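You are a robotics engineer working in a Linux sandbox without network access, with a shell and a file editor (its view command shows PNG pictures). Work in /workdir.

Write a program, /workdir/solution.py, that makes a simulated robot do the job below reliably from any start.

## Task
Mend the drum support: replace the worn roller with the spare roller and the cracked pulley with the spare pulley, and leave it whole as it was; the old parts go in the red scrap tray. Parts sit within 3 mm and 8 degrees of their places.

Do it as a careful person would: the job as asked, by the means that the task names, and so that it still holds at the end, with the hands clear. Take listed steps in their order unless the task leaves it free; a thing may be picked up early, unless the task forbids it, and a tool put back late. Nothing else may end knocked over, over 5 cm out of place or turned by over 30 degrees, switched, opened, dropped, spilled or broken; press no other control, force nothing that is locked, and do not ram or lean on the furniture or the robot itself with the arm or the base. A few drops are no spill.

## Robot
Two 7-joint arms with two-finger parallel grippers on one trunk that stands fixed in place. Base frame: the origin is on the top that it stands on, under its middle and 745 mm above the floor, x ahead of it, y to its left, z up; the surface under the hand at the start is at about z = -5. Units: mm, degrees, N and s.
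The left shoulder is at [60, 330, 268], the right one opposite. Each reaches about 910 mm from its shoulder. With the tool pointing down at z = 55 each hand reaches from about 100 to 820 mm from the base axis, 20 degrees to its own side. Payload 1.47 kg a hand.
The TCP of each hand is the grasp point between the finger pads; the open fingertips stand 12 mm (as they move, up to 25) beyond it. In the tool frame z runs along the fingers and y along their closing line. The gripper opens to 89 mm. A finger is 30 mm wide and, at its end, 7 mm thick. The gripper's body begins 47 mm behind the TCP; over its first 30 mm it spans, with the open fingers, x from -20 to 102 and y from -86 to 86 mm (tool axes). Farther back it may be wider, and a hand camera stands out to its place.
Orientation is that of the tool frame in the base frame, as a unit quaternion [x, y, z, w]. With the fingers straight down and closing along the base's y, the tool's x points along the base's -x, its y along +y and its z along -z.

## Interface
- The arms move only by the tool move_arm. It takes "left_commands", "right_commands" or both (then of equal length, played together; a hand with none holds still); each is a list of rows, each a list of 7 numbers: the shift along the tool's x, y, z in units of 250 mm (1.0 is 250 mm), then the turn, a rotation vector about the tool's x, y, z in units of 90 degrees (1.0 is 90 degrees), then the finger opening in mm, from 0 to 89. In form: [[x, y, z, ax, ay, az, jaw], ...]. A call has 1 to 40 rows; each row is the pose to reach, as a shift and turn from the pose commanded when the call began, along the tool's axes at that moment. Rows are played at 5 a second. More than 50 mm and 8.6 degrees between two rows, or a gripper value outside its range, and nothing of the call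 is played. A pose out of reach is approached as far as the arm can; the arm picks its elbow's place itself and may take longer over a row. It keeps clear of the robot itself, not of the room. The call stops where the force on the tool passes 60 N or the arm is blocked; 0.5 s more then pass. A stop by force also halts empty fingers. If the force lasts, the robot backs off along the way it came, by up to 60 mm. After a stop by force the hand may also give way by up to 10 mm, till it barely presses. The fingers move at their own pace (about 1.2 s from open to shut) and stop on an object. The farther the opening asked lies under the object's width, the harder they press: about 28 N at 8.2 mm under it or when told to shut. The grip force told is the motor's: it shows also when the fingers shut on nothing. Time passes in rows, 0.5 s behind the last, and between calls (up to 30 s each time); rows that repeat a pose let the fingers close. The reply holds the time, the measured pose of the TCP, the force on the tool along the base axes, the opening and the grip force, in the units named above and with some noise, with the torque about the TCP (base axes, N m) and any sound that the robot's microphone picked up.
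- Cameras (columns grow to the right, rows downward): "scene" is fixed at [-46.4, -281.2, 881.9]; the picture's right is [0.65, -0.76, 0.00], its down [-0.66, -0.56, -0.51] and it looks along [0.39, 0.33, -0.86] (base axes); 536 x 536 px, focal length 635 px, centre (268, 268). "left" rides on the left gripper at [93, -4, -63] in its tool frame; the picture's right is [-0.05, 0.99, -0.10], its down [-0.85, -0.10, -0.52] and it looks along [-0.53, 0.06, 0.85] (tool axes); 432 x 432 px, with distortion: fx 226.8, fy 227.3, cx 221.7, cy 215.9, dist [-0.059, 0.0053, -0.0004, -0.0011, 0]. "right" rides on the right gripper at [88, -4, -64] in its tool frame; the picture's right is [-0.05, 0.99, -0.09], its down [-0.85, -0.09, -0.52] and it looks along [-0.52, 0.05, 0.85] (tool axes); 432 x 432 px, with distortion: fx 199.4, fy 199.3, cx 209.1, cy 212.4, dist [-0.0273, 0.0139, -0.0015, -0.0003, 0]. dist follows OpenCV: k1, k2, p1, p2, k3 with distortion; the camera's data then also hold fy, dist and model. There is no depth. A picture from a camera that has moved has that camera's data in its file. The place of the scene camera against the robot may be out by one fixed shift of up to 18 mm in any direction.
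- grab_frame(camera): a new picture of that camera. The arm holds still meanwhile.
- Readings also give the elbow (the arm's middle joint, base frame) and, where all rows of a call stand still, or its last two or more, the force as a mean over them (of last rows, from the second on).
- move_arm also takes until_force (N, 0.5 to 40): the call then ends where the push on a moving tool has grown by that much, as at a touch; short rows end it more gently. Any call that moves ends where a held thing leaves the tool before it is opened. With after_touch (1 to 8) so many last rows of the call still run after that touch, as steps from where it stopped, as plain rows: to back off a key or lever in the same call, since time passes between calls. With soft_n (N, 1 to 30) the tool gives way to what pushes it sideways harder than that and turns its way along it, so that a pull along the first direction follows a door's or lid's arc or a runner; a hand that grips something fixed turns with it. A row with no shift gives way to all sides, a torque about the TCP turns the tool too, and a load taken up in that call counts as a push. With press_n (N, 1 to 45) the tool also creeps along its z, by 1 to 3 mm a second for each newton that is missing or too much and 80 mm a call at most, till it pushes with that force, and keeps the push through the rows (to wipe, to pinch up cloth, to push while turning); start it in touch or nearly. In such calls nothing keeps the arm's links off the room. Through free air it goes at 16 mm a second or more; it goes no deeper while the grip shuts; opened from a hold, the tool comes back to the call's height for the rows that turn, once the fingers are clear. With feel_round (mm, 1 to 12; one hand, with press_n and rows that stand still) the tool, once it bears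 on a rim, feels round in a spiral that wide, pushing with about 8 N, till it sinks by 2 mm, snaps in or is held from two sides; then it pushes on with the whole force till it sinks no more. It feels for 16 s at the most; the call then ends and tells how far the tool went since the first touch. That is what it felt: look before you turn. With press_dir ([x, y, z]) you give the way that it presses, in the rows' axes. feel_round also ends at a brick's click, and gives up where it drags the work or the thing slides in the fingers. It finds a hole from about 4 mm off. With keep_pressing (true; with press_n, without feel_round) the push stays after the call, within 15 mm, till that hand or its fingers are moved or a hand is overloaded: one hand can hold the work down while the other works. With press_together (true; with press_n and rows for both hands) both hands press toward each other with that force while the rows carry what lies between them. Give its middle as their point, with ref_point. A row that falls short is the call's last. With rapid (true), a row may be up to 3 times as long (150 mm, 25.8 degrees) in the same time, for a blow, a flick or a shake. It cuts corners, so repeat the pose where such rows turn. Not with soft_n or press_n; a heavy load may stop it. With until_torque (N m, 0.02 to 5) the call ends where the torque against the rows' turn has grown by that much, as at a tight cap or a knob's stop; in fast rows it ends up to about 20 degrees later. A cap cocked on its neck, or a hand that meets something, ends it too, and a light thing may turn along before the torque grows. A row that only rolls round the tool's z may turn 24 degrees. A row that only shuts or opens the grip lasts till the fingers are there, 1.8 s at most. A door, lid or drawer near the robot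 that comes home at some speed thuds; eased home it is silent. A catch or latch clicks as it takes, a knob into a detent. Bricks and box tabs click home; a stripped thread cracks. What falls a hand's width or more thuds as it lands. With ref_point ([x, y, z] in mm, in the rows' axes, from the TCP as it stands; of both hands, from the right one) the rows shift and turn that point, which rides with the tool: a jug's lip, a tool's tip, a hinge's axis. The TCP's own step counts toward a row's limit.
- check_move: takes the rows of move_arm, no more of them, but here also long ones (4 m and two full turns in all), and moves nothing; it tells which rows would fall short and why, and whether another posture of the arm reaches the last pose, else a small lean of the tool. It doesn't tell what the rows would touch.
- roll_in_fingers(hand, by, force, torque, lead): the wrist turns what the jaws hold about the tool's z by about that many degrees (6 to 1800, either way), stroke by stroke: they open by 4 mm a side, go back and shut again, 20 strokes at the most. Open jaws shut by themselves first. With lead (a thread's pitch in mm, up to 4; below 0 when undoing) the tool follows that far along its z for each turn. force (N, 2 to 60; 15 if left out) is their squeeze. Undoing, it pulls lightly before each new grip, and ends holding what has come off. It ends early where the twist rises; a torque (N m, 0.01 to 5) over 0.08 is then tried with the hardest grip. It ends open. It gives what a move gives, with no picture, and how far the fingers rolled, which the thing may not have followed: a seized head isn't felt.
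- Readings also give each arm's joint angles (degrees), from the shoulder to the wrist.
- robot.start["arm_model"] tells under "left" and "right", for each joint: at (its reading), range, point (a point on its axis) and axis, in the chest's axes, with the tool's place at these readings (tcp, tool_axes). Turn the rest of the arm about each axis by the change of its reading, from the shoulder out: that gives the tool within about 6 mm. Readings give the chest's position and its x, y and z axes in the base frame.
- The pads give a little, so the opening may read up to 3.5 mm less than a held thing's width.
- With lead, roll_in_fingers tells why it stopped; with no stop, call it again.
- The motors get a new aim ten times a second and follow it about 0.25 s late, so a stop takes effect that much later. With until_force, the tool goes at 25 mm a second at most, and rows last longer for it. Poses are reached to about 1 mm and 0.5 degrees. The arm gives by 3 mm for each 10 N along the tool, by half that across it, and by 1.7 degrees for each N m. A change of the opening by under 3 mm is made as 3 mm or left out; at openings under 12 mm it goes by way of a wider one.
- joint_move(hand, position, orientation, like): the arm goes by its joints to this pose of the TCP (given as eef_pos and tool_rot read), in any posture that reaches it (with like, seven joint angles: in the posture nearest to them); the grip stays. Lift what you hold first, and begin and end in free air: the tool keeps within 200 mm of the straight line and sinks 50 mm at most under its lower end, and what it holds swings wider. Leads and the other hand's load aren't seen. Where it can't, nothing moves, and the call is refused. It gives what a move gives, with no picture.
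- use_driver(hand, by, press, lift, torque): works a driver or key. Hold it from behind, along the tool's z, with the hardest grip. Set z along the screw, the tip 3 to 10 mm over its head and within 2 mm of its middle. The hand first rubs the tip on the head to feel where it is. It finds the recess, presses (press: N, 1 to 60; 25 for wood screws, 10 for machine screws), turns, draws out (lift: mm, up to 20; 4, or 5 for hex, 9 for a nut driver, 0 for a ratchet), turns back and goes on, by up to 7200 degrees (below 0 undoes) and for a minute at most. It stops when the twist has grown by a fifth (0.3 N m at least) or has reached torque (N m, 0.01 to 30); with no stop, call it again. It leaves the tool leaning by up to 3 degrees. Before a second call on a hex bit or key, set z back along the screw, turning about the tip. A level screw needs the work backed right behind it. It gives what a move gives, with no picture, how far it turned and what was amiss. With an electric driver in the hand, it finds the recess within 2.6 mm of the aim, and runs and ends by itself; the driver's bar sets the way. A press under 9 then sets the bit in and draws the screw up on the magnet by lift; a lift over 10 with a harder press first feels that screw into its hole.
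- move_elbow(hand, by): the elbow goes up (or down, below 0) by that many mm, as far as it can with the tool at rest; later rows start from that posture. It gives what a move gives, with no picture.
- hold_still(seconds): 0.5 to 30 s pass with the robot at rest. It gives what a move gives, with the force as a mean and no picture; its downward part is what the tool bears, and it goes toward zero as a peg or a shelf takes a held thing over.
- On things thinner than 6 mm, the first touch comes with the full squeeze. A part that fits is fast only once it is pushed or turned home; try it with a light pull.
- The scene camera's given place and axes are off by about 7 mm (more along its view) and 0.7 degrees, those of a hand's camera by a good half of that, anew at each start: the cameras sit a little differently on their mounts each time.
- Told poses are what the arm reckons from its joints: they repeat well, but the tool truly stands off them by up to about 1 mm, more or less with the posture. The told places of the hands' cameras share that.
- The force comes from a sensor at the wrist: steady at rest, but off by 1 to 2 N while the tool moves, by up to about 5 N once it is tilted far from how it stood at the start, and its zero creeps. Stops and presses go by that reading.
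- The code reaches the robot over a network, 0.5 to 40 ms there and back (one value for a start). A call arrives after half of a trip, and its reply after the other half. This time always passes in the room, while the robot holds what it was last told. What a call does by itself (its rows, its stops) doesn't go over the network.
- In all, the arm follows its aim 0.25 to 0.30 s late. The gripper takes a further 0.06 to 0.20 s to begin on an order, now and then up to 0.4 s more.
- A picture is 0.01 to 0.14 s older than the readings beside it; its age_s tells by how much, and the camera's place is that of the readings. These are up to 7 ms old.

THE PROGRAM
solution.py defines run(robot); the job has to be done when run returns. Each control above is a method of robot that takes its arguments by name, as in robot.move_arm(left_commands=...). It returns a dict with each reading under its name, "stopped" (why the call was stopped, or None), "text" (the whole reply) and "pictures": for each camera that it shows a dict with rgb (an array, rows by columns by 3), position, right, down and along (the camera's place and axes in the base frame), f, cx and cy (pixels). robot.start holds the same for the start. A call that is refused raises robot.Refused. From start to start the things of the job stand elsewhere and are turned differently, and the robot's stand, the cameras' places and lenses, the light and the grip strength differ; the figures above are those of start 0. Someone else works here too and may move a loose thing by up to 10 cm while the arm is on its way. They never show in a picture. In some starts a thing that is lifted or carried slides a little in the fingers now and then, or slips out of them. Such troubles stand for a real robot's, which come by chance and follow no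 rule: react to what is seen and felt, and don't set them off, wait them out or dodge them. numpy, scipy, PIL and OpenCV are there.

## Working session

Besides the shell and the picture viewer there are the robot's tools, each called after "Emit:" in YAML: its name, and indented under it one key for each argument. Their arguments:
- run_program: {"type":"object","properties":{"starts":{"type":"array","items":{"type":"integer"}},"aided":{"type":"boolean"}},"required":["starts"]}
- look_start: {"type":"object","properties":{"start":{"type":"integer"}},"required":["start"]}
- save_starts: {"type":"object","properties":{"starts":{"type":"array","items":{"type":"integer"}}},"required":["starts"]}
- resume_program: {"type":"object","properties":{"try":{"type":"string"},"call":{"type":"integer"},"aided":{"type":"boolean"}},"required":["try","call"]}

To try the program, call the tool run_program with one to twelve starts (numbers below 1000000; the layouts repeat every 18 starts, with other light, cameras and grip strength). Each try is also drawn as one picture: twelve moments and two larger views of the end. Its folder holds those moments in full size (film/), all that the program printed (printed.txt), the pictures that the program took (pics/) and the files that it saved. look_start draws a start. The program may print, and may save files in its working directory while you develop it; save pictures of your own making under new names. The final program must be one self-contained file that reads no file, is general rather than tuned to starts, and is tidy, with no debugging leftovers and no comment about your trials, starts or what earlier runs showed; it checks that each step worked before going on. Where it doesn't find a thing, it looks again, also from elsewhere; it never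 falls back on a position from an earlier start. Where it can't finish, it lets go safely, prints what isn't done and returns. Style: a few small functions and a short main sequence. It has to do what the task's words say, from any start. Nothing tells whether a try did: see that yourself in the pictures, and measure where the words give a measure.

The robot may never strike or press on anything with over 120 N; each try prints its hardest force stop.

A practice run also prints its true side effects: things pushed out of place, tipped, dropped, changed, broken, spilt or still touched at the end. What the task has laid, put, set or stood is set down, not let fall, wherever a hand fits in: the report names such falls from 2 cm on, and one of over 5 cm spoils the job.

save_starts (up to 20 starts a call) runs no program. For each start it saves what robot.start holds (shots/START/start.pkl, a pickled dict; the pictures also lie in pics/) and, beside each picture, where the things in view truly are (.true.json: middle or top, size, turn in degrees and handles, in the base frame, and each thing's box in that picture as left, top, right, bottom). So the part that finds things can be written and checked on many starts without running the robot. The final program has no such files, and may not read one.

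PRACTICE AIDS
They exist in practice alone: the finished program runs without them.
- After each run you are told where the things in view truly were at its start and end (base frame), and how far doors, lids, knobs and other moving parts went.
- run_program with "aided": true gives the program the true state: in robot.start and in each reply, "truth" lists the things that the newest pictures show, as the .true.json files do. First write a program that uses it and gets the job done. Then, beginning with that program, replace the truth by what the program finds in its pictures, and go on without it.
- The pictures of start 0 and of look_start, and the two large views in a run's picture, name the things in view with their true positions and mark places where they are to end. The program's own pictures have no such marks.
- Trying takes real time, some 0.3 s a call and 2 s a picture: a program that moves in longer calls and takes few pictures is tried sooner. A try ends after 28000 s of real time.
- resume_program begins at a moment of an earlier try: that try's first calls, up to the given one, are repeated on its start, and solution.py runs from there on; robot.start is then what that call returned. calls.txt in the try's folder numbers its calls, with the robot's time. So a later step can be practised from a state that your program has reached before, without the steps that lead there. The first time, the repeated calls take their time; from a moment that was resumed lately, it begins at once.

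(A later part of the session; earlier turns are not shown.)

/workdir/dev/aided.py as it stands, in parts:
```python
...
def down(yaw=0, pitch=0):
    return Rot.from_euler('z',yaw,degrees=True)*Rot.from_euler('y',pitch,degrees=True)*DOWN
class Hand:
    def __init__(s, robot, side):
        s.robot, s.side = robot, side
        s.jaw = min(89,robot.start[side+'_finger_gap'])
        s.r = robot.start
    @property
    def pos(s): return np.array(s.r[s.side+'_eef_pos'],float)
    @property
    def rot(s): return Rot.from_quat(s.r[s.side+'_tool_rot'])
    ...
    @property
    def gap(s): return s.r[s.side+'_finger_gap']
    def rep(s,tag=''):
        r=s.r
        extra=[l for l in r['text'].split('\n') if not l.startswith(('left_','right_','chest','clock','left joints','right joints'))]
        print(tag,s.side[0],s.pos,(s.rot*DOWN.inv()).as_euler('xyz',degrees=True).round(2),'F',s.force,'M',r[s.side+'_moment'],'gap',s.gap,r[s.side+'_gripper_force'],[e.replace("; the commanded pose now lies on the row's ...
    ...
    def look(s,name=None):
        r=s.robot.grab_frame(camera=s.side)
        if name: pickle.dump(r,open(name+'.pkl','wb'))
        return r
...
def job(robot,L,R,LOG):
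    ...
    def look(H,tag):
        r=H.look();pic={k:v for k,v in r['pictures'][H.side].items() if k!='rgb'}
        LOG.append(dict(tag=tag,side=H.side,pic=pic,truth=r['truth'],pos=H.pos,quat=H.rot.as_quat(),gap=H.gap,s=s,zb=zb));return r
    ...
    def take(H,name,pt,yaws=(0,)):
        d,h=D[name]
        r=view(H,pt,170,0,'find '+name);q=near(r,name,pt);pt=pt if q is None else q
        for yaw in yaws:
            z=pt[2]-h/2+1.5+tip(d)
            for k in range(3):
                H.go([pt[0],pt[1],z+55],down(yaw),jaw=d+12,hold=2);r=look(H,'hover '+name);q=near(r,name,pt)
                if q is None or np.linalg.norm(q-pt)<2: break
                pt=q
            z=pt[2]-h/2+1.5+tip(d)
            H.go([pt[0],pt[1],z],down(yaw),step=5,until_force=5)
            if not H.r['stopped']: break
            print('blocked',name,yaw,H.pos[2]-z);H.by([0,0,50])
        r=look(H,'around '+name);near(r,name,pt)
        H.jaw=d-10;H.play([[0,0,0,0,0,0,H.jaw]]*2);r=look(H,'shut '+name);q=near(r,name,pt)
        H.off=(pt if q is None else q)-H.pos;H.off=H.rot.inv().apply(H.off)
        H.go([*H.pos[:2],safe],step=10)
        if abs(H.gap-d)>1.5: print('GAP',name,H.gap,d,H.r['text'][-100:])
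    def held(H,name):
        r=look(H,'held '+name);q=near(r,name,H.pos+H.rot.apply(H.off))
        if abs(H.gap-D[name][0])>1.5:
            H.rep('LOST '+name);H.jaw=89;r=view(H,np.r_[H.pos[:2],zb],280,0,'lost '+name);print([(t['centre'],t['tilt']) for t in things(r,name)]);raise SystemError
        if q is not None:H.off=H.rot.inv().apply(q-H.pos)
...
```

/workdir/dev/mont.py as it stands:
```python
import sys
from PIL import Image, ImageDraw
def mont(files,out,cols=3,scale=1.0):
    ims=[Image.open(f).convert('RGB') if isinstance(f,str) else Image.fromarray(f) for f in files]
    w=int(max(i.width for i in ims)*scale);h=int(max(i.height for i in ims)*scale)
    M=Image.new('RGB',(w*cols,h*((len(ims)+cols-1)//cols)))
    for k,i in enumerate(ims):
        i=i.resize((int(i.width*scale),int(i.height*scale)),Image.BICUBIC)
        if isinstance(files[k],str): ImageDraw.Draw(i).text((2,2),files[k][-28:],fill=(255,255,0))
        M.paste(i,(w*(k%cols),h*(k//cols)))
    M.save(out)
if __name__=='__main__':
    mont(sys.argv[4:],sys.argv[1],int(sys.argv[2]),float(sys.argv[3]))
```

Emit:
run_program:
  starts: [1,2,3]
  aided: true

```text
start 1: the program crashed; ended at 132 s after 108 calls; force stops 0; side effects: none; picture: runs/007_start1/film.png
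truly, at the start (base frame, mm): spare roller middle [422.0, -286.0, 10.0], turned 118.0 degrees; support roller middle [362.0, -76.0, 31.0], turned -79.0 degrees; spare pulley middle [313.0, -291.0, 10.0], turned -32.0 degrees; thrust collar middle [327.0, 107.0, 46.0], turned -79.0 degrees; thrust collar middle [362.0, -76.0, 46.0], turned -79.0 degrees; retaining cap middle [327.0, 107.0, 61.0], turned -79.0 degrees; retaining cap middle [362.0, -76.0, 61.0], turned -79.0 degrees; retaining cap middle [344.0, 15.0, 51.0], turned -79.0 degrees; worn roller middle [327.0, 107.0, 31.0], turned -79.0 degrees; cracked pulley middle [344.0, 15.0, 31.0], turned -79.0 degrees; scrap top [327.0, 312.0, 4.0], turned 146.0 degrees; leaflet middle [624.0, 30.0, 124.0], turned -88.0 degrees; drum support middle [350.0, 16.0, 33.0], turned -79.0 degrees; roller kit board middle [333.0, 19.0, 1.0], turned -87.0 degrees; red scrap tray middle [327.0, 312.0, 14.0], turned 146.0 degrees; hose seal box middle [697.0, -473.0, 26.0], turned -113.0 degrees
truly, at the end (base frame, mm): spare roller middle [422.0, -286.0, 10.0], turned 118.0 degrees; support roller middle [362.0, -76.0, 31.0], turned -79.0 degrees; spare pulley middle [313.0, -291.0, 10.0], turned -32.0 degrees; thrust collar middle [236.0, 125.0, 5.0], turned -79.0 degrees; thrust collar middle [362.0, -76.0, 46.0], turned -79.0 degrees; retaining cap middle [249.0, 57.0, 9.0], turned -80.0 degrees; retaining cap middle [362.0, -76.0, 61.0], turned -79.0 degrees; retaining cap middle [262.0, -11.0, 9.0], turned -80.0 degrees; worn roller middle [295.0, 332.0, 14.0], turned -80.0 degrees; cracked pulley middle [344.0, 16.0, 31.0], turned -78.0 degrees; scrap top [327.0, 312.0, 4.0], turned 146.0 degrees; red scrap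 tray middle [327.0, 312.0, 14.0], turned 146.0 degrees; drum support middle [350.0, 16.0, 33.0], turned -79.0 degrees; roller kit board middle [333.0, 19.0, 1.0], turned -87.0 degrees; leaflet middle [624.0, 30.0, 124.0], turned -88.0 degrees; hose seal box middle [697.0, -473.0, 26.0], turned -113.0 degrees
GAP cracked pulley 38.5 48.6932215234102 opped in row 6 (left hand): the held thing left the tool; the commanded pose is now the measured one
OFF held cracked pulley cracked pulley [357.94 290.73  96.2 ] [344.0, 16.0, 31.0] 0
LOST cracked pulley l [358.6 290.6 110.2] [ 0.11  0.23 -0.23] F [ 0.  -0.1 -0.1] M [0.0, 0.0, 0.0] gap 38.5 0.0 []
[([344.0, 16.0, 31.0], 0)]
Traceback (most recent call last):
  File "solution.py", line 47, in run
    try: job(robot,L,R,LOG)
         ~~~^^^^^^^^^^^^^^^
  File "solution.py", line 135, in job
    take(L,'cracked pulley',p);scrap('cracked pulley',-1)
                               ~~~~~^^^^^^^^^^^^^^^^^^^^^
  File "solution.py", line 112, in scrap
    a=np.radians(t['yaw']);put(L,name,np.array(t['centre'][:2])+sgn*38*np.array([np.cos(a),np.sin(a)]),zb+3)
                           ~~~^^^^^^^^^^^^^^^^^^^^^^^^^^^^^^^^^^^^^^^^^^^^^^^^^^^^^^^^^^^^^^^^^^^^^^^^^^^^^^
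  File "solution.py", line 107, in put
    d,h=D[name];H.go([*xy[:2],safe],down(yaw),hold=1);held(H,name)
                                                      ~~~~^^^^^^^^
  File "solution.py", line 102, in held
    H.rep('LOST '+name);H.jaw=89;r=view(H,np.r_[H.pos[:2],zb],280,0,'lost '+name);print([(t['centre'],t['tilt']) for t in things(r,name)]);raise SystemError
                                                                                                                                           ^^^^^^^^^^^^^^^^^
SystemError

start 2: the program crashed; ended at 135 s after 108 calls; force stops 0; side effects: none; picture: runs/007_start2/film.png
truly, at the start (base frame, mm): spare roller middle [381.0, -102.0, 12.0], turned -21.0 degrees; support roller middle [375.0, 52.0, 33.0], turned -75.0 degrees; spare pulley middle [452.0, -295.0, 4.0], turned -97.0 degrees; thrust collar middle [375.0, 52.0, 48.0], turned -75.0 degrees; retaining cap middle [327.0, 232.0, 63.0], turned -75.0 degrees; retaining cap middle [375.0, 52.0, 63.0], turned -75.0 degrees; retaining cap middle [351.0, 142.0, 53.0], turned -75.0 degrees; worn roller middle [327.0, 232.0, 33.0], turned -75.0 degrees; cracked pulley middle [351.0, 142.0, 33.0], turned -75.0 degrees; scrap top [298.0, 413.0, 6.0], turned -168.0 degrees; drum support middle [356.0, 143.0, 35.0], turned -75.0 degrees; leaflet middle [634.0, 212.0, 126.0], turned -76.0 degrees; roller kit board middle [353.0, 129.0, 4.0], turned -77.0 degrees; red scrap tray middle [298.0, 413.0, 16.0], turned -168.0 degrees
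truly, at the end (base frame, mm): spare roller middle [381.0, -102.0, 12.0], turned -21.0 degrees; support roller middle [375.0, 52.0, 33.0], turned -75.0 degrees; spare pulley middle [452.0, -295.0, 4.0], turned -97.0 degrees; thrust collar middle [236.0, 244.0, 7.0], turned -70.0 degrees; retaining cap middle [254.0, 176.0, 12.0], turned -75.0 degrees; retaining cap middle [375.0, 52.0, 63.0], turned -75.0 degrees; retaining cap middle [272.0, 111.0, 12.0], turned -75.0 degrees; worn roller middle [260.0, 406.0, 16.0], turned -75.0 degrees; cracked pulley middle [333.0, 420.0, 16.0], turned -76.0 degrees; scrap top [298.0, 413.0, 6.0], turned -168.0 degrees; red scrap tray middle [298.0, 413.0, 16.0], turned -168.0 degrees; drum support middle [356.0, 144.0, 35.0], turned -75.0 degrees; roller kit board middle [353.0, 129.0, 4.0], turned -77.0 degrees; leaflet middle [634.0, 212.0, 126.0], turned -76.0 degrees
GAP cracked pulley 46.4 48.4509666899604  268.1]
chest axes: [[1.0, 0.0, 0.0], [0.0, 1.0, 0.0], [0.0, 0.0, 1.0]]
head pan, tilt: [10.4, 59.7]
LOST cracked pulley l [334.6 421.  112.3] [ 0.   -0.11  0.  ] F [ 0.1 -0.2 -0.1] M [0.05, 0.01, 0.0] gap 46.4 19.8 ['head pan, tilt: [10.4, 59.7]']
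[([333.0, 420.0, 16.0], 0)]
Traceback (most recent call last):
  File "solution.py", line 47, in run
    try: job(robot,L,R,LOG)
         ~~~^^^^^^^^^^^^^^^
  File "solution.py", line 135, in job
    take(L,'cracked pulley',p);scrap('cracked pulley',-1)
                               ~~~~~^^^^^^^^^^^^^^^^^^^^^
  File "solution.py", line 112, in scrap
    a=np.radians(t['yaw']);put(L,name,np.array(t['centre'][:2])+sgn*38*np.array([np.cos(a),np.sin(a)]),zb+3)
                           ~~~^^^^^^^^^^^^^^^^^^^^^^^^^^^^^^^^^^^^^^^^^^^^^^^^^^^^^^^^^^^^^^^^^^^^^^^^^^^^^^
  File "solution.py", line 107, in put
    d,h=D[name];H.go([*xy[:2],safe],down(yaw),hold=1);held(H,name)
                                                      ~~~~^^^^^^^^
  File "solution.py", line 102, in held
    H.rep('LOST '+name);H.jaw=89;r=view(H,np.r_[H.pos[:2],zb],280,0,'lost '+name);print([(t['centre'],t['tilt']) for t in things(r,name)]);raise SystemError
                                                                                                                                           ^^^^^^^^^^^^^^^^^
SystemError

start 3: the program crashed; ended at 219 s after 180 calls; force stops 0; side effects: none; picture: runs/007_start3/film.png
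truly, at the start (base frame, mm): spare roller middle [365.0, -223.0, 15.0], turned -104.0 degrees; support roller middle [288.0, -25.0, 36.0], turned -92.0 degrees; spare pulley middle [281.0, -325.0, 15.0], turned -62.0 degrees; thrust collar middle [293.0, 164.0, 51.0], turned -92.0 degrees; retaining cap middle [293.0, 164.0, 66.0], turned -92.0 degrees; retaining cap middle [288.0, -25.0, 66.0], turned -92.0 degrees; retaining cap middle [291.0, 69.0, 56.0], turned -92.0 degrees; worn roller middle [293.0, 164.0, 36.0], turned -92.0 degrees; cracked pulley middle [291.0, 69.0, 36.0], turned -92.0 degrees; scrap top [298.0, 347.0, 9.0], turned 93.0 degrees; drum support middle [296.0, 69.0, 38.0], turned -92.0 degrees; red scrap tray middle [298.0, 347.0, 19.0], turned 93.0 degrees; leaflet middle [588.0, 18.0, 129.0], turned -89.0 degrees; roller kit board middle [295.0, 69.0, 6.0], turned -92.0 degrees
truly, at the end (base frame, mm): spare roller middle [293.0, 164.0, 36.0], turned -104.0 degrees; support roller middle [288.0, -25.0, 36.0], turned -91.0 degrees; spare pulley middle [291.0, 69.0, 36.0], turned -62.0 degrees; thrust collar middle [292.0, 164.0, 51.0], turned -92.0 degrees; thrust collar middle [288.0, -25.0, 51.0], turned -91.0 degrees; retaining cap middle [163.0, 173.0, 14.0], turned -7.0 degrees; retaining cap middle [288.0, -25.0, 66.0], turned -91.0 degrees; retaining cap middle [207.0, 61.0, 14.0], turned -91.0 degrees; worn roller middle [297.0, 385.0, 19.0], turned -92.0 degrees; cracked pulley middle [300.0, 309.0, 19.0], turned -91.0 degrees; scrap top [298.0, 347.0, 9.0], turned 93.0 degrees; drum support middle [296.0, 69.0, 38.0], turned -91.0 degrees; roller kit board middle [295.0, 69.0, 6.0], turned -92.0 degrees; red scrap tray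 middle [298.0, 347.0, 19.0], turned 93.0 degrees; leaflet middle [588.0, 18.0, 129.0], turned -89.0 degrees; hose seal box middle [586.0, -488.0, 29.0], turned -113.0 degrees
OFF around retaining cap retaining cap [208. 131.  14.] [163.0, 173.0, 14.0] 0
OFF shut retaining cap retaining cap [208. 131.  14.] [163.0, 173.0, 14.0] 0
GAP retaining cap 18.9 28.371767994409502 , [0.0, 1.0, 0.0], [0.0, 0.0, 1.0]]
hardest press of base, trunk or arm so far: 96 N
stops so far: 1
OFF held retaining cap retaining cap [247.93 206.5   97.78] [163.0, 173.0, 14.0] 0
LOST retaining cap l [293.7 164.1 114.5] [-0.    0.11 -0.23] F [-0.5 -0.2 -0.4] M [0.03, -0.1, -0.03] gap 18.9 0.0 ['hardest press of base, trunk or arm so far: 96 N', 'stops so far: 1']
[([163.0, 173.0, 14.0], 0), ([288.0, -25.0, 66.0], 0), ([207.0, 61.0, 14.0], 0)]
Traceback (most recent call last):
  File "solution.py", line 47, in run
    try: job(robot,L,R,LOG)
         ~~~^^^^^^^^^^^^^^^
  File "solution.py", line 141, in job
    take(L,'retaining cap',c1);fit(L,'retaining cap',w,70,55)
                               ~~~^^^^^^^^^^^^^^^^^^^^^^^^^^^
  File "solution.py", line 114, in fit
    d,h=D[name];H.go([*seat[:2],safe],down(),hold=1);held(H,name)
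                                                     ~~~~^^^^^^^^
  File "solution.py", line 102, in held
    H.rep('LOST '+name);H.jaw=89;r=view(H,np.r_[H.pos[:2],zb],280,0,'lost '+name);print([(t['centre'],t['tilt']) for t in things(r,name)]);raise SystemError
                                                                                                                                           ^^^^^^^^^^^^^^^^^
SystemError
```

```bash
cd /workdir; grep -v 's move_arm$\|s grab_frame$' runs/007_start3/calls.txt | cut -c1-220 | head -30; python3 - <<'EOF'
import pickle,numpy as np
from scipy.spatial.transform import Rotation as R
np.set_printoptions(suppress=True,precision=1)
L=pickle.load(open('runs/007_start3/log.pkl','rb'))
for i,e in enumerate(L):
    if e['tag'].split()[0] in ('survey','cal','spares','find','tray'): print(i,e['tag'],e['side'],e['pos'],(R.from_quat(e['quat'])*R.from_quat([0,1,0,0]).inv()).as_euler('xyz',degrees=True))
L=pickle.load(open('runs/007_start2/log.pkl','rb'))
for e in L[-5:]: print(e['tag'],e['gap'],[(np.array(t['centre'])-e['pos'],t['tilt']) for t in e['truth'] if t['name']=='cracked pulley'])
EOF
```

```text
0 survey left [267.4  68.9 293.3] [0. 0. 0.]
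1 cal left [321.2  87.4 163. ] [  0.   -0.1 -45.1]
2 cal left [321.1 116.9 142.1] [0.  0.  0.1]
3 cal left [321.8 144.8 163.9] [ 0.1  0.1 45. ]
4 survey right [267.4  69.2 290.4] [-0.2  0.   0. ]
5 cal right [322.1  87.4 163. ] [ -0.1  -0.1 -45. ]
6 cal right [321.2 116.5 143.6] [0.1 0.2 0. ]
7 cal right [321.1 145.9 163.3] [-0.1 -0.2 45.2]
8 spares right [ 252.6 -234.3  263.2] [-0.   0.2 -0.1]
9 find retaining cap left [327.8 163.7 172.6] [0.  0.1 0.1]
15 find thrust collar left [328.  164.3 158.8] [-0.2 -0.2  0. ]
21 find worn roller left [328.6 163.8 142.4] [0.1 0.1 0. ]
25 tray left [303.3 346.3 215.8] [0.2 0.1 0. ]
28 find retaining cap left [326.2  69.3 163.7] [ 0.1 -0.2  0.1]
34 find cracked pulley left [326.3  68.8 143. ] [0.2 0.  0. ]
38 tray left [303.2 346.9 215.9] [0.1 0.2 0. ]
41 find spare roller right [ 399.2 -223.   121.1] [-0.3 -0.2  0. ]
48 find spare pulley right [ 315.2 -325.1  120.5] [0. 0. 0.]
55 find thrust collar left [242.7 200.3 116.9] [0.3 0.1 0. ]
62 find retaining cap left [241.8 130.7 121.4] [-0.1 -0.  -0.3]
around cracked pulley 60.5 [(array([  0.1,  -0.1, -14.4]), 0)]
shut cracked pulley 46.4 [(array([ -0.2,  -0.6, -14.2]), 0)]
tray 46.4 [(array([ -0.5,   0.8, -14. ]), 0)]
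held cracked pulley 46.4 [(array([ -0.6,   1. , -14.3]), 0)]
lost cracked pulley 88.9 [(array([  -1.5,   -0.8, -203.8]), 0)]
```

View /workdir/runs/007_start3/film.png

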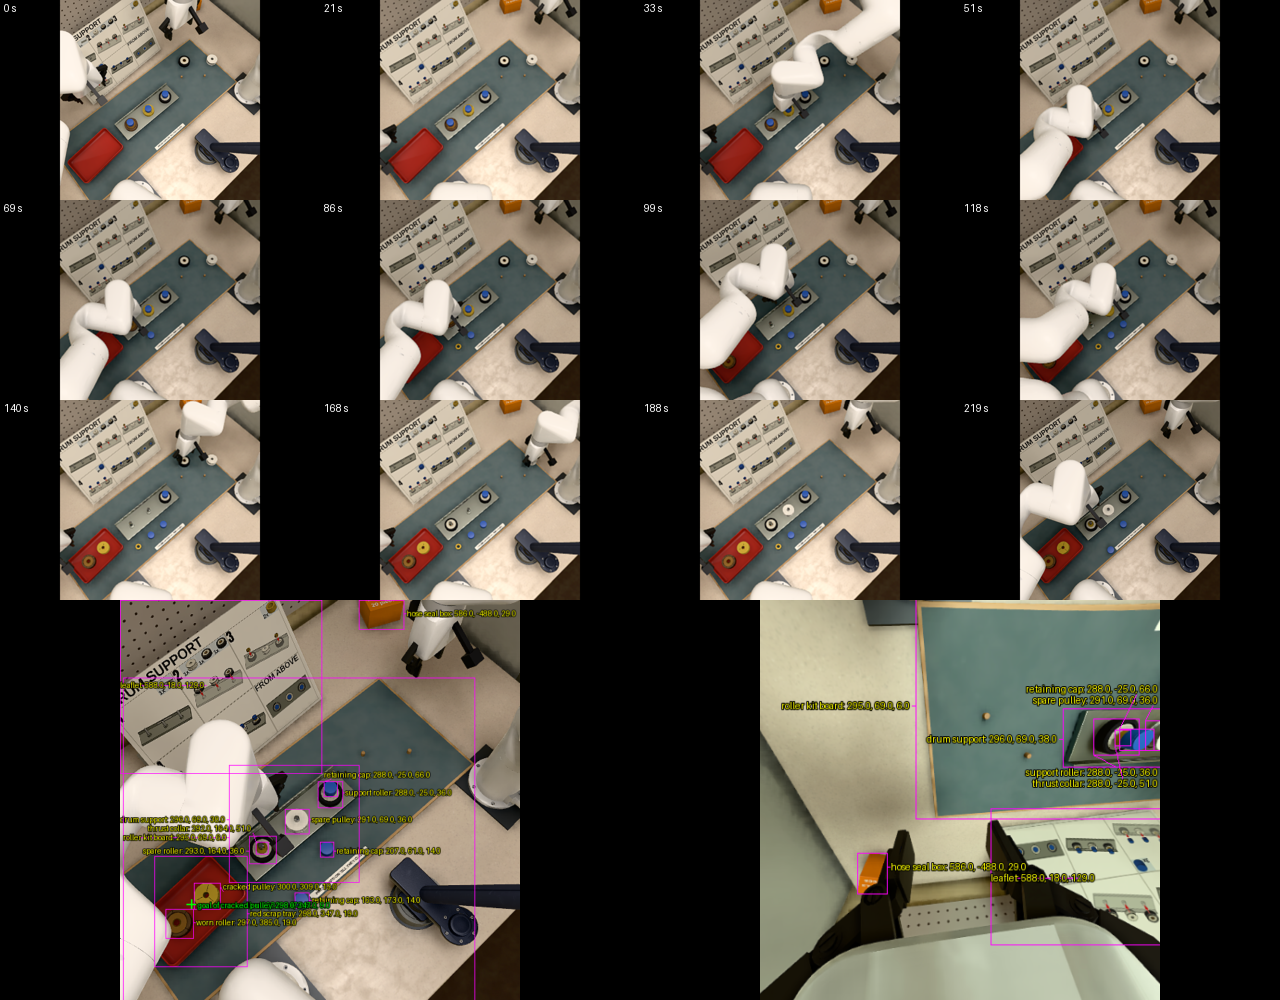

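```bash
cd /workdir; python3 - <<'EOF'
s=open('dev/aided.py').read()
s=s.replace("""        return s.r
    def go(""","""        ex=[l for l in s.r['text'].split('\\n') if not l.startswith(('left_','right_','chest','clock','left joints','right joints','head pan')) and 'as much as was asked' not in l and l not in SEEN]
        SEEN.update(l for l in ex if 'so far' in l)
        if ex: print('!',s.r['clock'],s.side,s.pos,s.r[s.side+'_joint angles'],s.r[s.side+'_elbow'],ex)
        return s.r
    def go(""").replace("class Hand:","SEEN=set()\nclass Hand:")
s=s.replace("abs(H.gap-d)>1.5","abs(H.gap-d)>4").replace("abs(H.gap-D[name][0])>1.5","abs(H.gap-D[name][0])>4")
open('dev/aided.py','w').write(s)
EOF
cp dev/aided.py solution.py; ls runs/007_start3/pics/*.png | tail -8; python3 dev/mont.py tmp/a.png 4 0.8 $(ls runs/007_start3/pics/*.png | tail -6 | head -4)
```

```text
runs/007_start3/pics/191_left.png
runs/007_start3/pics/195_left.png
runs/007_start3/pics/197_left.png
runs/007_start3/pics/200_left.png
runs/007_start3/pics/202_left.png
runs/007_start3/pics/204_left.png
runs/007_start3/pics/207_left.png
runs/007_start3/pics/209_left.png
```

View /workdir/tmp/a.png

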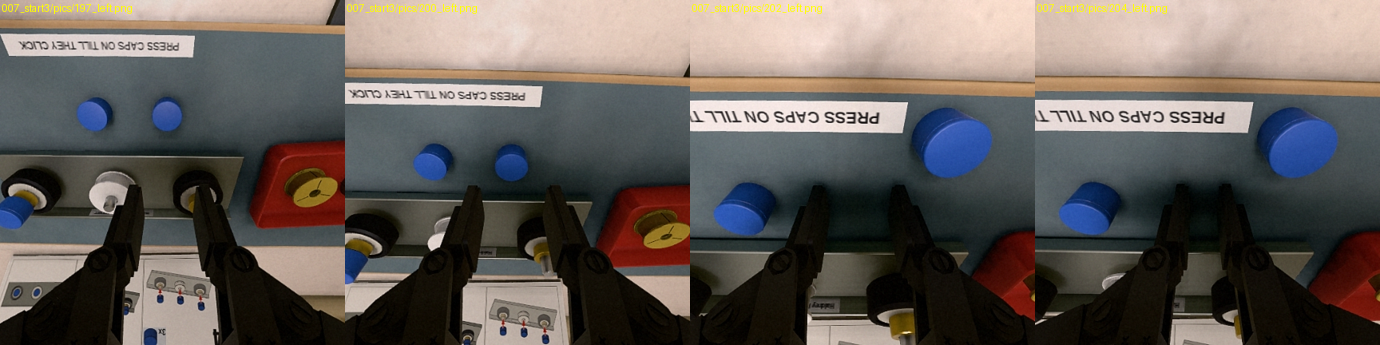

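Emit:
run_program:
  starts: [3]
  aided: true

```text
start 3: the program ran to its end; ended at 266 s after 230 calls; force stops 0; side effects: none; picture: runs/008_start3/film.png
truly, at the start (base frame, mm): spare roller middle [365.0, -223.0, 15.0], turned -104.0 degrees; support roller middle [288.0, -25.0, 36.0], turned -92.0 degrees; spare pulley middle [281.0, -325.0, 15.0], turned -62.0 degrees; thrust collar middle [293.0, 164.0, 51.0], turned -92.0 degrees; retaining cap middle [293.0, 164.0, 66.0], turned -92.0 degrees; retaining cap middle [288.0, -25.0, 66.0], turned -92.0 degrees; retaining cap middle [291.0, 69.0, 56.0], turned -92.0 degrees; worn roller middle [293.0, 164.0, 36.0], turned -92.0 degrees; cracked pulley middle [291.0, 69.0, 36.0], turned -92.0 degrees; scrap top [298.0, 347.0, 9.0], turned 93.0 degrees; drum support middle [296.0, 69.0, 38.0], turned -92.0 degrees; red scrap tray middle [298.0, 347.0, 19.0], turned 93.0 degrees; leaflet middle [588.0, 18.0, 129.0], turned -89.0 degrees; roller kit board middle [295.0, 69.0, 6.0], turned -92.0 degrees
truly, at the end (base frame, mm): spare roller middle [293.0, 163.0, 36.0], turned -104.0 degrees; support roller middle [288.0, -25.0, 36.0], turned -92.0 degrees; spare pulley middle [291.0, 69.0, 36.0], turned -62.0 degrees; thrust collar middle [293.0, 164.0, 51.0], turned -92.0 degrees; thrust collar middle [288.0, -25.0, 51.0], turned -92.0 degrees; retaining cap middle [294.0, 163.0, 68.0], turned -95.0 degrees; retaining cap middle [288.0, -25.0, 66.0], turned -92.0 degrees; retaining cap middle [291.0, 69.0, 57.0], turned -94.0 degrees; worn roller middle [296.0, 386.0, 19.0], turned -92.0 degrees; cracked pulley middle [300.0, 309.0, 19.0], turned -92.0 degrees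; scrap top [298.0, 347.0, 9.0], turned 93.0 degrees; red scrap tray middle [298.0, 347.0, 19.0], turned 93.0 degrees; drum support middle [296.0, 69.0, 38.0], turned -92.0 degrees; hose seal box middle [586.0, -488.0, 29.0], turned -113.0 degrees; roller kit board middle [295.0, 69.0, 6.0], turned -92.0 degrees; leaflet middle [588.0, 18.0, 129.0], turned -89.0 degrees
! 53.5 left [293.1 163.9 115.3] [68.2, -31.3, -35.3, 161.3, -23.7, 47.8, -126.3] [44.9, 449.0, 540.9] ['heard: pop']
! 107.8 left [291.3  68.8 116. ] [102.4, -21.5, -54.9, 149.8, -24.7, 45.6, -112.5] [119.0, 398.0, 551.9] ['heard: pop']
! 188.2 right [ 319.3 -265.7  196.8] [50.3, -47.9, -31.9, 155.6, -25.0, 69.3, -143.4] [-38.9, -492.0, 497.9] ['the right forearm leant on something, up to 84 N', 'hardest press of base, trunk or arm so far: 84 N', 'stops so far: 1', 'stopped in row 14 (right hand): the arm was blocked; the commanded pose is now the measured one']
snap 11 [-3.4  5.1 15.3]
fitted retaining cap -5.336081993943637
snap 11 [-8.7 10.3 32.5]
```

```bash
cd /workdir; python3 -c "
import pickle,numpy as np
for s in range(18):
    d=pickle.load(open(f'shots/{s}/start.pkl','rb'))
    print(s,d['pictures']['scene']['position'],int(d['pictures']['scene']['f']),d['left_elbow'],d['right_elbow'],[k for k in d if 'head' in k])
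"; python3 dev/mont.py tmp/a.png 2 1.3 shots/{2,6,11,16}/pics/000_scene.png
```

```text
0 [ -46.4 -281.2  881.9] 635 [61.9, 441.0, 544.1] [77.0, -371.1, 562.0] []
1 [-24.4 -12.5 978.7] 552 [76.9, 335.0, 565.1] [113.0, -459.9, 530.0] []
2 [-81.1  14.4 769.3] 213 [3.0, 420.9, 546.0] [52.0, -346.9, 565.0] ['head pan, tilt']
3 [  6.6 248.3 994.9] 631 [61.0, 447.1, 542.0] [30.9, -420.1, 550.0] []
4 [  47.4   17.2 1016.7] 617 [131.1, 283.0, 552.9] [34.0, -219.9, 544.0] []
5 [-22.4 183.4 974.2] 503 [-18.1, 437.2, 534.9] [107.1, -300.1, 560.1] []
6 [-78.4  -9.2 771.2] 200 [195.1, 280.0, 527.9] [10.0, -488.0, 515.9] ['head pan, tilt']
7 [-175.1 -343.9  768.9] 623 [72.1, 421.9, 551.1] [41.0, -389.1, 559.0] []
8 [ -98.  -100.5 1326.3] 736 [38.0, 480.1, 524.0] [70.1, -385.0, 560.0] []
9 [ -25.2 -496.4  767. ] 646 [81.1, 318.1, 565.1] [91.9, -501.0, 510.0] []
10 [186.5 -10.3 995.1] 533 [29.0, 442.0, 542.1] [47.9, -433.9, 547.1] []
11 [-84.   -0.9 765.6] 221 [44.0, 365.0, 563.0] [20.1, -475.0, 524.9] ['head pan, tilt']
12 [ 42.8 -79.7 977.1] 547 [110.1, 304.0, 560.0] [114.9, -463.9, 527.9] []
13 [ 106.6 -238.9  984.8] 564 [129.0, 285.0, 554.1] [74.8, -259.9, 557.1] []
14 [108.5 -50.  987.8] 558 [60.0, 357.8, 563.9] [123.1, -456.0, 529.9] []
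15 [-43.4  64.7 994.4] 534 [21.9, 377.9, 559.1] [38.1, -450.0, 538.9] []
16 [-89.8  -3.8 761.2] 236 [45.0, 361.0, 563.9] [95.0, -505.9, 506.2] ['head pan, tilt']
17 [-10.2 -19.2 993.4] 515 [26.0, 372.8, 561.1] [25.0, -437.0, 544.1] []
```

View /workdir/tmp/a.png

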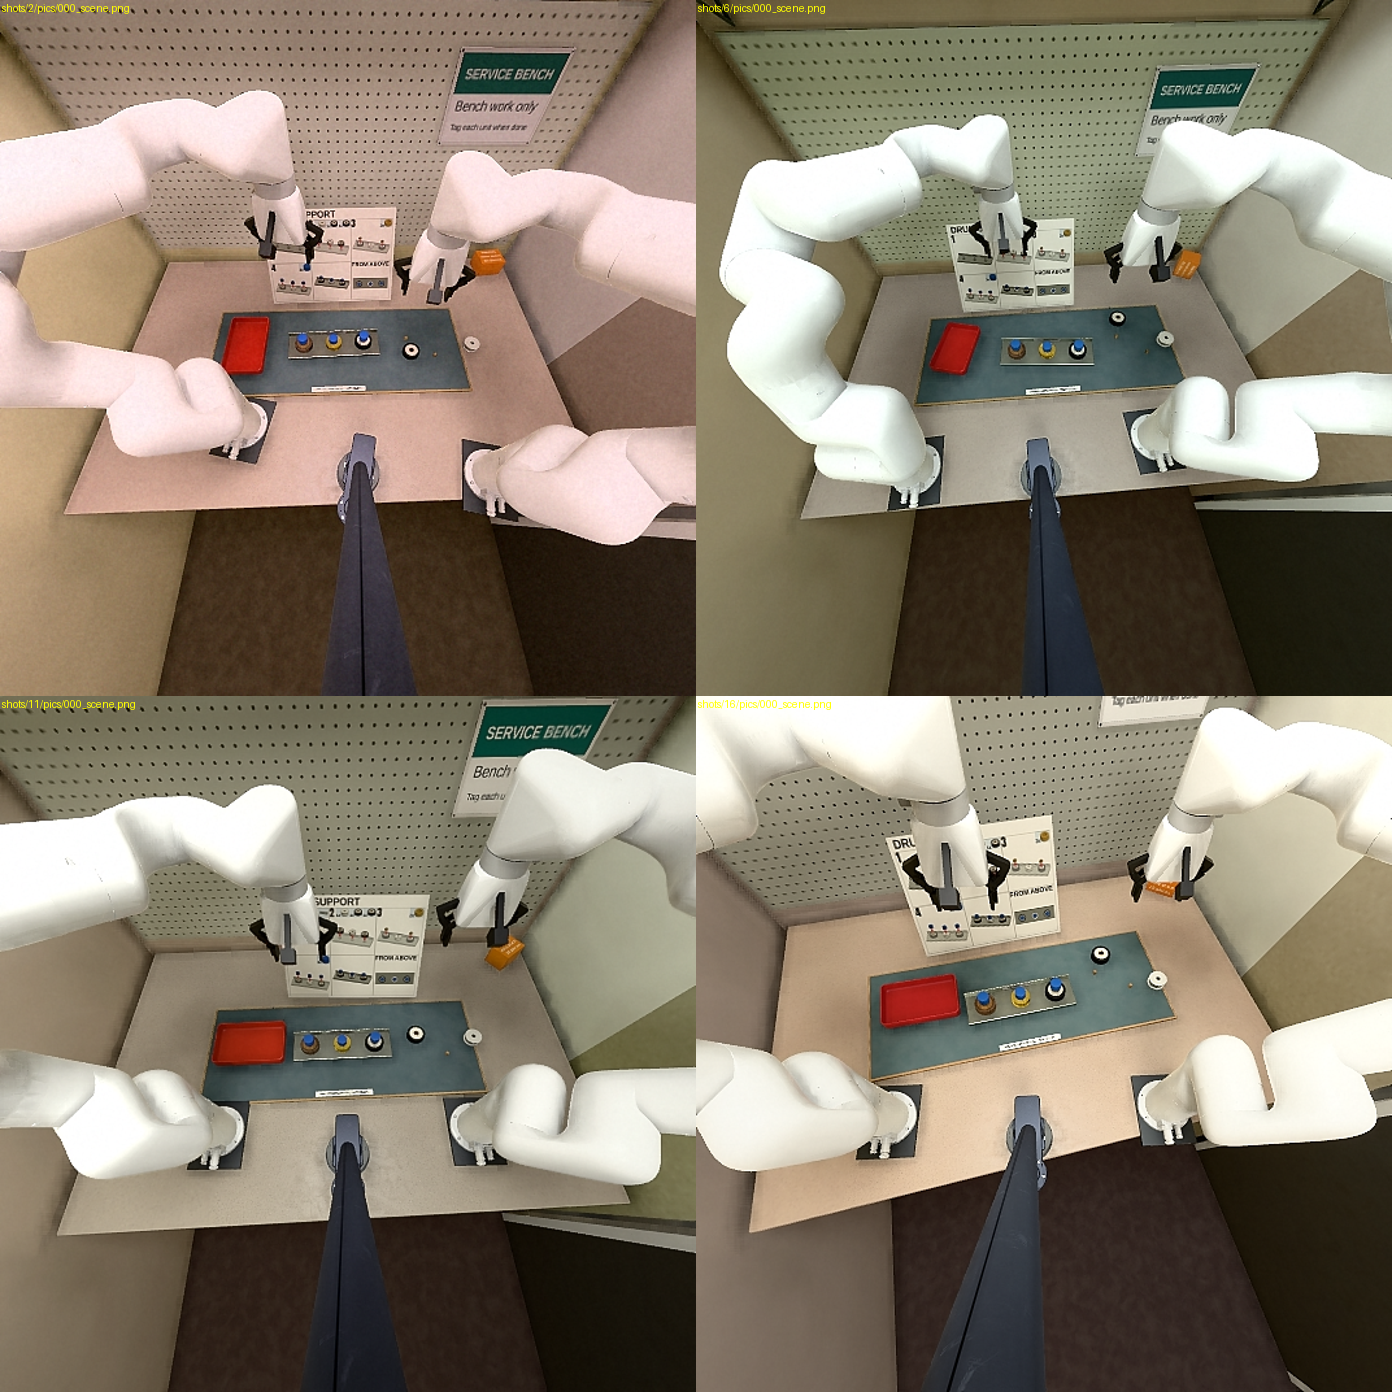

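```bash
cd /workdir; sed -n '1,/^def run/p' dev/aided.py | head -n -1 > dev/lib0.py; cat dev/lib0.py > solution.py; cat >> solution.py <<'EOF'
def run(robot):
    L,R=Hand(robot,'left'),Hand(robot,'right')
    R.go([480,-350,250],down())
    L.go([330,100,330],down(-45));L.rep()
    for k,(p,y,t) in enumerate([((300,0,350),-90,-45),((200,-50,350),-100,-55),((400,-50,380),-100,-55)]):
        L.go(p,down(y,t),hold=1);L.rep();L.look('c%d'%k)
EOF
```

```text
(no output)
```

Emit:
run_program:
  starts: [3]
  aided: true

```text
start 3: the program ran to its end; ended at 10 s after 8 calls; force stops 0; side effects: none; picture: runs/009_start3/film.png
truly, at the start (base frame, mm): spare roller middle [365.0, -223.0, 15.0], turned -104.0 degrees; support roller middle [288.0, -25.0, 36.0], turned -92.0 degrees; spare pulley middle [281.0, -325.0, 15.0], turned -62.0 degrees; thrust collar middle [293.0, 164.0, 51.0], turned -92.0 degrees; retaining cap middle [293.0, 164.0, 66.0], turned -92.0 degrees; retaining cap middle [288.0, -25.0, 66.0], turned -92.0 degrees; retaining cap middle [291.0, 69.0, 56.0], turned -92.0 degrees; worn roller middle [293.0, 164.0, 36.0], turned -92.0 degrees; cracked pulley middle [291.0, 69.0, 36.0], turned -92.0 degrees; scrap top [298.0, 347.0, 9.0], turned 93.0 degrees; drum support middle [296.0, 69.0, 38.0], turned -92.0 degrees; red scrap tray middle [298.0, 347.0, 19.0], turned 93.0 degrees; leaflet middle [588.0, 18.0, 129.0], turned -89.0 degrees; roller kit board middle [295.0, 69.0, 6.0], turned -92.0 degrees
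truly, at the end (base frame, mm): spare roller middle [365.0, -223.0, 15.0], turned -104.0 degrees; support roller middle [288.0, -25.0, 36.0], turned -92.0 degrees; spare pulley middle [281.0, -325.0, 15.0], turned -62.0 degrees; retaining cap middle [293.0, 164.0, 66.0], turned -92.0 degrees; retaining cap middle [288.0, -25.0, 66.0], turned -92.0 degrees; retaining cap middle [291.0, 69.0, 56.0], turned -92.0 degrees; worn roller middle [293.0, 164.0, 36.0], turned -92.0 degrees; cracked pulley middle [291.0, 69.0, 36.0], turned -92.0 degrees; scrap top [298.0, 347.0, 9.0], turned 93.0 degrees; hose seal box middle [586.0, -488.0, 29.0], turned -113.0 degrees; drum support middle [296.0, 69.0, 38.0], turned -92.0 degrees; roller kit board middle [295.0, 69.0, 6.0], turned -92.0 degrees; leaflet middle [588.0, 18.0, 129.0], turned -89.0 degrees
 l [330.  100.1 330.3] [ -0.21  -0.09 -45.03] F [0.1 0.  0. ] M [0.01, 0.01, 0.0] gap 88.8 0.1 []
 l [299.9  -0.4 349.5] [  0.03 -44.82 -90.27] F [-1.   0.4 -0.4] M [-0.07, -0.11, 0.09] gap 88.8 0.1 []
 l [199.6 -49.8 349.4] [ -0.01 -55.2  -99.6 ] F [-1.3  0.2 -0.5] M [-0.06, -0.12, 0.15] gap 88.8 0.0 []
! 9.5 left [296.2 -51.  365.6] [155.4, -115.5, -44.9, 135.5, -81.8, 84.4, -175.5] [330.1, 413.0, 176.1] ['left hand out of reach, approached as far as the arm can: row 4 (row 4: joint 2, 7 at its end (1 is at the shoulder); short by 19.0 mm and 0.0 degrees)']
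 l [296.2 -51.  365.6] [ -0.2  -54.78 -99.49] F [-1.1  0.3 -0.6] M [-0.07, -0.1, 0.12] gap 88.8 0.1 ['left hand out of reach, approached as far as the arm can: row 4 (row 4: joint 2, 7 at its end (1 is at the shoulder); short by 19.0 mm and 0.0 degrees)']
```

```bash
cd /workdir; python3 dev/mont.py tmp/a.png 3 1.2 $(ls runs/009_start3/pics/*left.png | tail -3)
```

```text
(no output)
```

View /workdir/tmp/a.png

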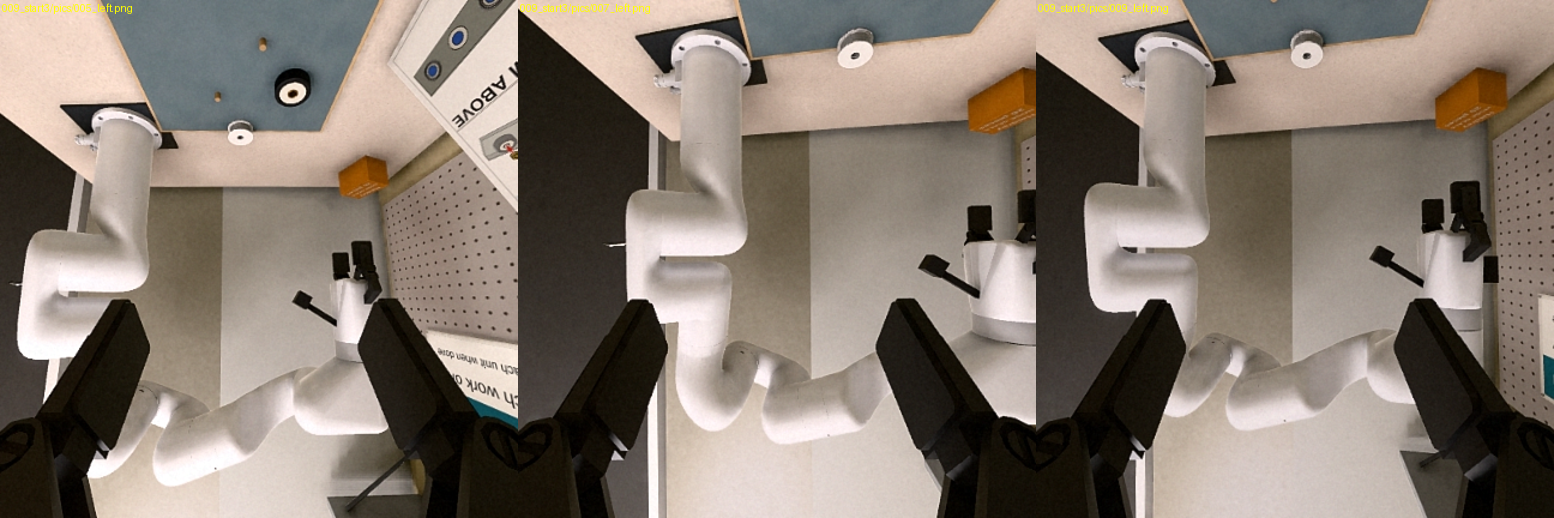

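```bash
cd /workdir
python3 - <<'EOF'
import pickle,numpy as np,cv2
def hit(p,uv,z):
    K=np.array([[p['f'],0,p['cx']],[0,p.get('fy',p['f']),p['cy']],[0,0,1]])
    x,y=cv2.undistortPoints(np.array([[uv]],float),K,np.array(p.get('dist',np.zeros(5)),float))[0,0]
    d=p['right']*x+p['down']*y+p['along'];return (p['position']+d*(z-p['position'][2])/d[2]).round()
p=pickle.load(open('runs/009_start3/c0.pkl','rb'))['pictures']['left']
print(hit(p,(160/1.2,186/1.2),-4),hit(p,(330/1.2,187/1.2),-4))
for s,pts in {2:[(575,428),(505,262),(65,513),(168,262)],6:[(1268-696,375),(1200-696,262),(802-696,517),(880-696,277)],11:[(630,1200-696),(515,955-696),(57,1235-696),(157,952-696)],16:[(1275-696,1040-696),(1185-696,885-696),(750-696,1230-696),(787-696,927-696)]}.items():
    p=pickle.load(open(f'shots/{s}/start.pkl','rb'))['pictures']['scene']
    print(s,[hit(p,np.array(q)/1.3,-5)[:2].tolist() for q in pts])
EOF
cat dev/lib0.py > solution.py; cat >> solution.py <<'EOF'
def run(robot):
    L,R=Hand(robot,'left'),Hand(robot,'right')
    def st(H,t): print(t,H.side[0],H.pos,H.r[H.side+'_joint angles'],H.r[H.side+'_elbow'],H.r['clock'])
    def jm(H,p,yaw,sw=0):
        sg=1 if H is L else -1
        az=np.degrees(np.arctan2(330-sg*p[1],p[0]-60))
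        try: H.r=robot.joint_move(hand=H.side,position=list(map(float,p)),orientation=down(yaw).as_quat().tolist(),like=[az-sw,-20,sw,130,0,60,-180+az+sg*yaw]);st(H,'jm')
        except robot.Refused as e: print('refused',e)
    def chk(H,p,yaw):
        d=H.rot.inv().apply(np.array(p)-H.pos);w=(H.rot.inv()*down(yaw)).as_rotvec(degrees=True)
        r=robot.check_move(**{H.side+'_commands':[[*map(float,d/250),*map(float,w/90),60]]});print('chk',p,yaw,{k:v for k,v in r.items() if k not in('text','truth','pictures','stopped')})
    jm(L,[400,350,230],70);jm(R,[380,-270,230],-70)
    for p,y in [((345,167,130),20),((345,167,90+20),20),((260,200,120),40),((413,334,120),68),((326,76,120),20),((240,100,120),30),((413,334,120),158),((345,167,130),20),((400,350,230),70)]:
        L.go(p,down(y));st(L,'go')
    for p,y in [((345,167,130),-40),((247,-223,120),-90),((326,76,120),-40),((247,-223,120),-170),((326,76,120),-40),((300,-380,120),-90),((380,-270,230),-70)]:
        R.go(p,down(y));st(R,'go')
    for y in (-30,-90,-150,-200):chk(R,(191,-266,30),y)
    for y in (-30,-90):chk(R,(247,-223,30),y)
    jm(R,[380,-270,230],-70,30)
    for p,y in [((345,167,130),-40),((247,-223,120),-90),((326,76,120),-40),((300,-380,120),-90),((380,-270,230),-70)]:
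        R.go(p,down(y));st(R,'go')
    for y in (-40,0,45,90):chk(L,(191,-266,30),y)
EOF
```

```text
[  32. -572.   -4.] [ 540. -590.   -4.]
2 [[226.0, -568.0], [866.0, -443.0], [-209.0, 684.0], [626.0, 871.0]]
6 [[211.0, -784.0], [763.0, -794.0], [-29.0, 596.0], [825.0, 586.0]]
11 [[-104.0, -663.0], [673.0, -611.0], [-155.0, 654.0], [705.0, 682.0]]
16 [[232.0, -657.0], [847.0, -556.0], [-150.0, 634.0], [722.0, 803.0]]
```

Emit:
run_program:
  starts: [7]
  aided: true

```text
start 7: the program ran to its end; ended at 64 s after 34 calls; force stops 0; side effects: none; picture: runs/010_start7/film.png
truly, at the start (base frame, mm): spare roller middle [247.0, -223.0, 14.0], turned -124.0 degrees; support roller middle [308.0, -15.0, 34.0], turned -102.0 degrees; spare pulley middle [191.0, -266.0, 14.0], turned 115.0 degrees; thrust collar middle [345.0, 167.0, 50.0], turned -102.0 degrees; thrust collar middle [308.0, -15.0, 50.0], turned -102.0 degrees; retaining cap middle [345.0, 167.0, 64.0], turned -102.0 degrees; retaining cap middle [308.0, -15.0, 64.0], turned -102.0 degrees; retaining cap middle [326.0, 76.0, 54.0], turned -102.0 degrees; worn roller middle [345.0, 167.0, 34.0], turned -102.0 degrees; cracked pulley middle [326.0, 76.0, 34.0], turned -102.0 degrees; scrap top [413.0, 334.0, 8.0], turned 68.0 degrees; drum support middle [332.0, 75.0, 36.0], turned -102.0 degrees; red scrap tray middle [413.0, 334.0, 19.0], turned 68.0 degrees; roller kit board middle [321.0, 85.0, 5.0], turned -105.0 degrees; leaflet middle [595.0, -12.0, 128.0], turned -110.0 degrees
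truly, at the end (base frame, mm): spare roller middle [247.0, -223.0, 14.0], turned -124.0 degrees; support roller middle [308.0, -15.0, 34.0], turned -102.0 degrees; spare pulley middle [191.0, -266.0, 14.0], turned 115.0 degrees; thrust collar middle [345.0, 167.0, 50.0], turned -102.0 degrees; thrust collar middle [308.0, -15.0, 50.0], turned -102.0 degrees; retaining cap middle [345.0, 167.0, 64.0], turned -102.0 degrees; retaining cap middle [308.0, -15.0, 64.0], turned -102.0 degrees; retaining cap middle [326.0, 76.0, 54.0], turned -102.0 degrees; worn roller middle [345.0, 167.0, 34.0], turned -102.0 degrees; cracked pulley middle [326.0, 76.0, 34.0], turned -102.0 degrees; scrap top [413.0, 334.0, 8.0], turned 68.0 degrees; red scrap tray middle [413.0, 334.0, 19.0], turned 68.0 degrees; drum support middle [332.0, 75.0, 36.0], turned -102.0 degrees; roller kit board middle [321.0, 85.0, 5.0], turned -105.0 degrees; leaflet middle [595.0, -12.0, 128.0], turned -110.0 degrees; hose seal box middle [497.0, -553.0, 24.0], turned -52.0 degrees
ose)'}
chk (191, -266, 30) -90 {'right hand would fall short': 'row 1 (row 1: joint 2, 4 at its end (1 is at the shoulder); short by 35.0 mm and 2.0 degrees; no clear posture reaches the last pose from here; it does with the tool turned by [0.0, 15.0, 0.0] degrees about the base axes)'}
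chk (191, -266, 30) -150 {'right hand would fall short': 'row 1 (row 1: joint 2, 4 at its end (1 is at the shoulder); short by 35.0 mm and 10.0 degrees; another posture of the arm reaches the last pose)'}
chk (191, -266, 30) -200 {'right hand would fall short': 'row 1 (row 1: joint 2, 4 at its end (1 is at the shoulder); short by 35.0 mm and 16.0 degrees; another posture of the arm reaches the last pose)'}
chk (247, -223, 30) -30 {'every row is in reach': ''}
chk (247, -223, 30) -90 {'every row is in reach': ''}
jm r [ 380.1 -270.   229.7] [-12.4, -30.5, 20.3, 143.1, 10.8, 66.2, -109.0] [-39.9, -289.1, 546.1] 49.2
go r [343.6 167.6 132.1] [22.9, 32.7, 44.9, 99.3, -26.3, 58.8, -62.8] [220.0, -221.8, 495.1] 52.8
go r [ 247.4 -223.3  120. ] [6.9, -52.8, 27.3, 173.0, 25.2, 58.8, -79.8] [-147.0, -331.0, 481.9] 56.1
go r [327.8  75.5 118.6] [9.9, 17.2, 48.8, 121.3, -17.1, 49.1, -70.9] [171.2, -270.1, 537.9] 58.8
go r [ 299.5 -380.5  118.5] [-22.9, -39.2, 12.4, 169.1, 10.7, 50.0, -110.4] [-70.0, -263.1, 527.1] 62.7
go r [ 381.1 -269.1  229.2] [-13.1, -30.3, 21.0, 143.0, 11.2, 66.1, -109.3] [-38.9, -287.9, 545.8] 64.4
chk (191, -266, 30) -40 {'left hand would fall short': "row 1 (row 1: the arm would meet the robot's body; short by 20.0 mm and 3.0 degrees; no clear posture reaches the last pose from here; it does with the tool turned by [-11.0, 10.0, 0.0] degrees about the base axes)"}
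chk (191, -266, 30) 0 {'left hand would fall short': "row 1 (row 1: the arm would meet the robot's body; short by 8.0 mm and 1.0 degrees; no clear posture reaches the last pose from here; it does with the tool turned by [-15.0, 0.0, 0.0] degrees about the base axes)"}
chk (191, -266, 30) 45 {'left hand would fall short': "row 1 (row 1: the arm would meet the robot's body; short by 47.0 mm and 2.0 degrees; no clear posture reaches the last pose from here; it does with the tool turned by [-21.0, 21.0, 0.0] degrees about the base axes)"}
chk (191, -266, 30) 90 {'left hand would fall short': "row 1 (row 1: the arm would meet the robot's body; short by 3.0 mm and 0.0 degrees; no clear posture reaches the last pose from here; it does with the tool turned by [-15.0, 0.0, 0.0] degrees about the base axes)"}
```

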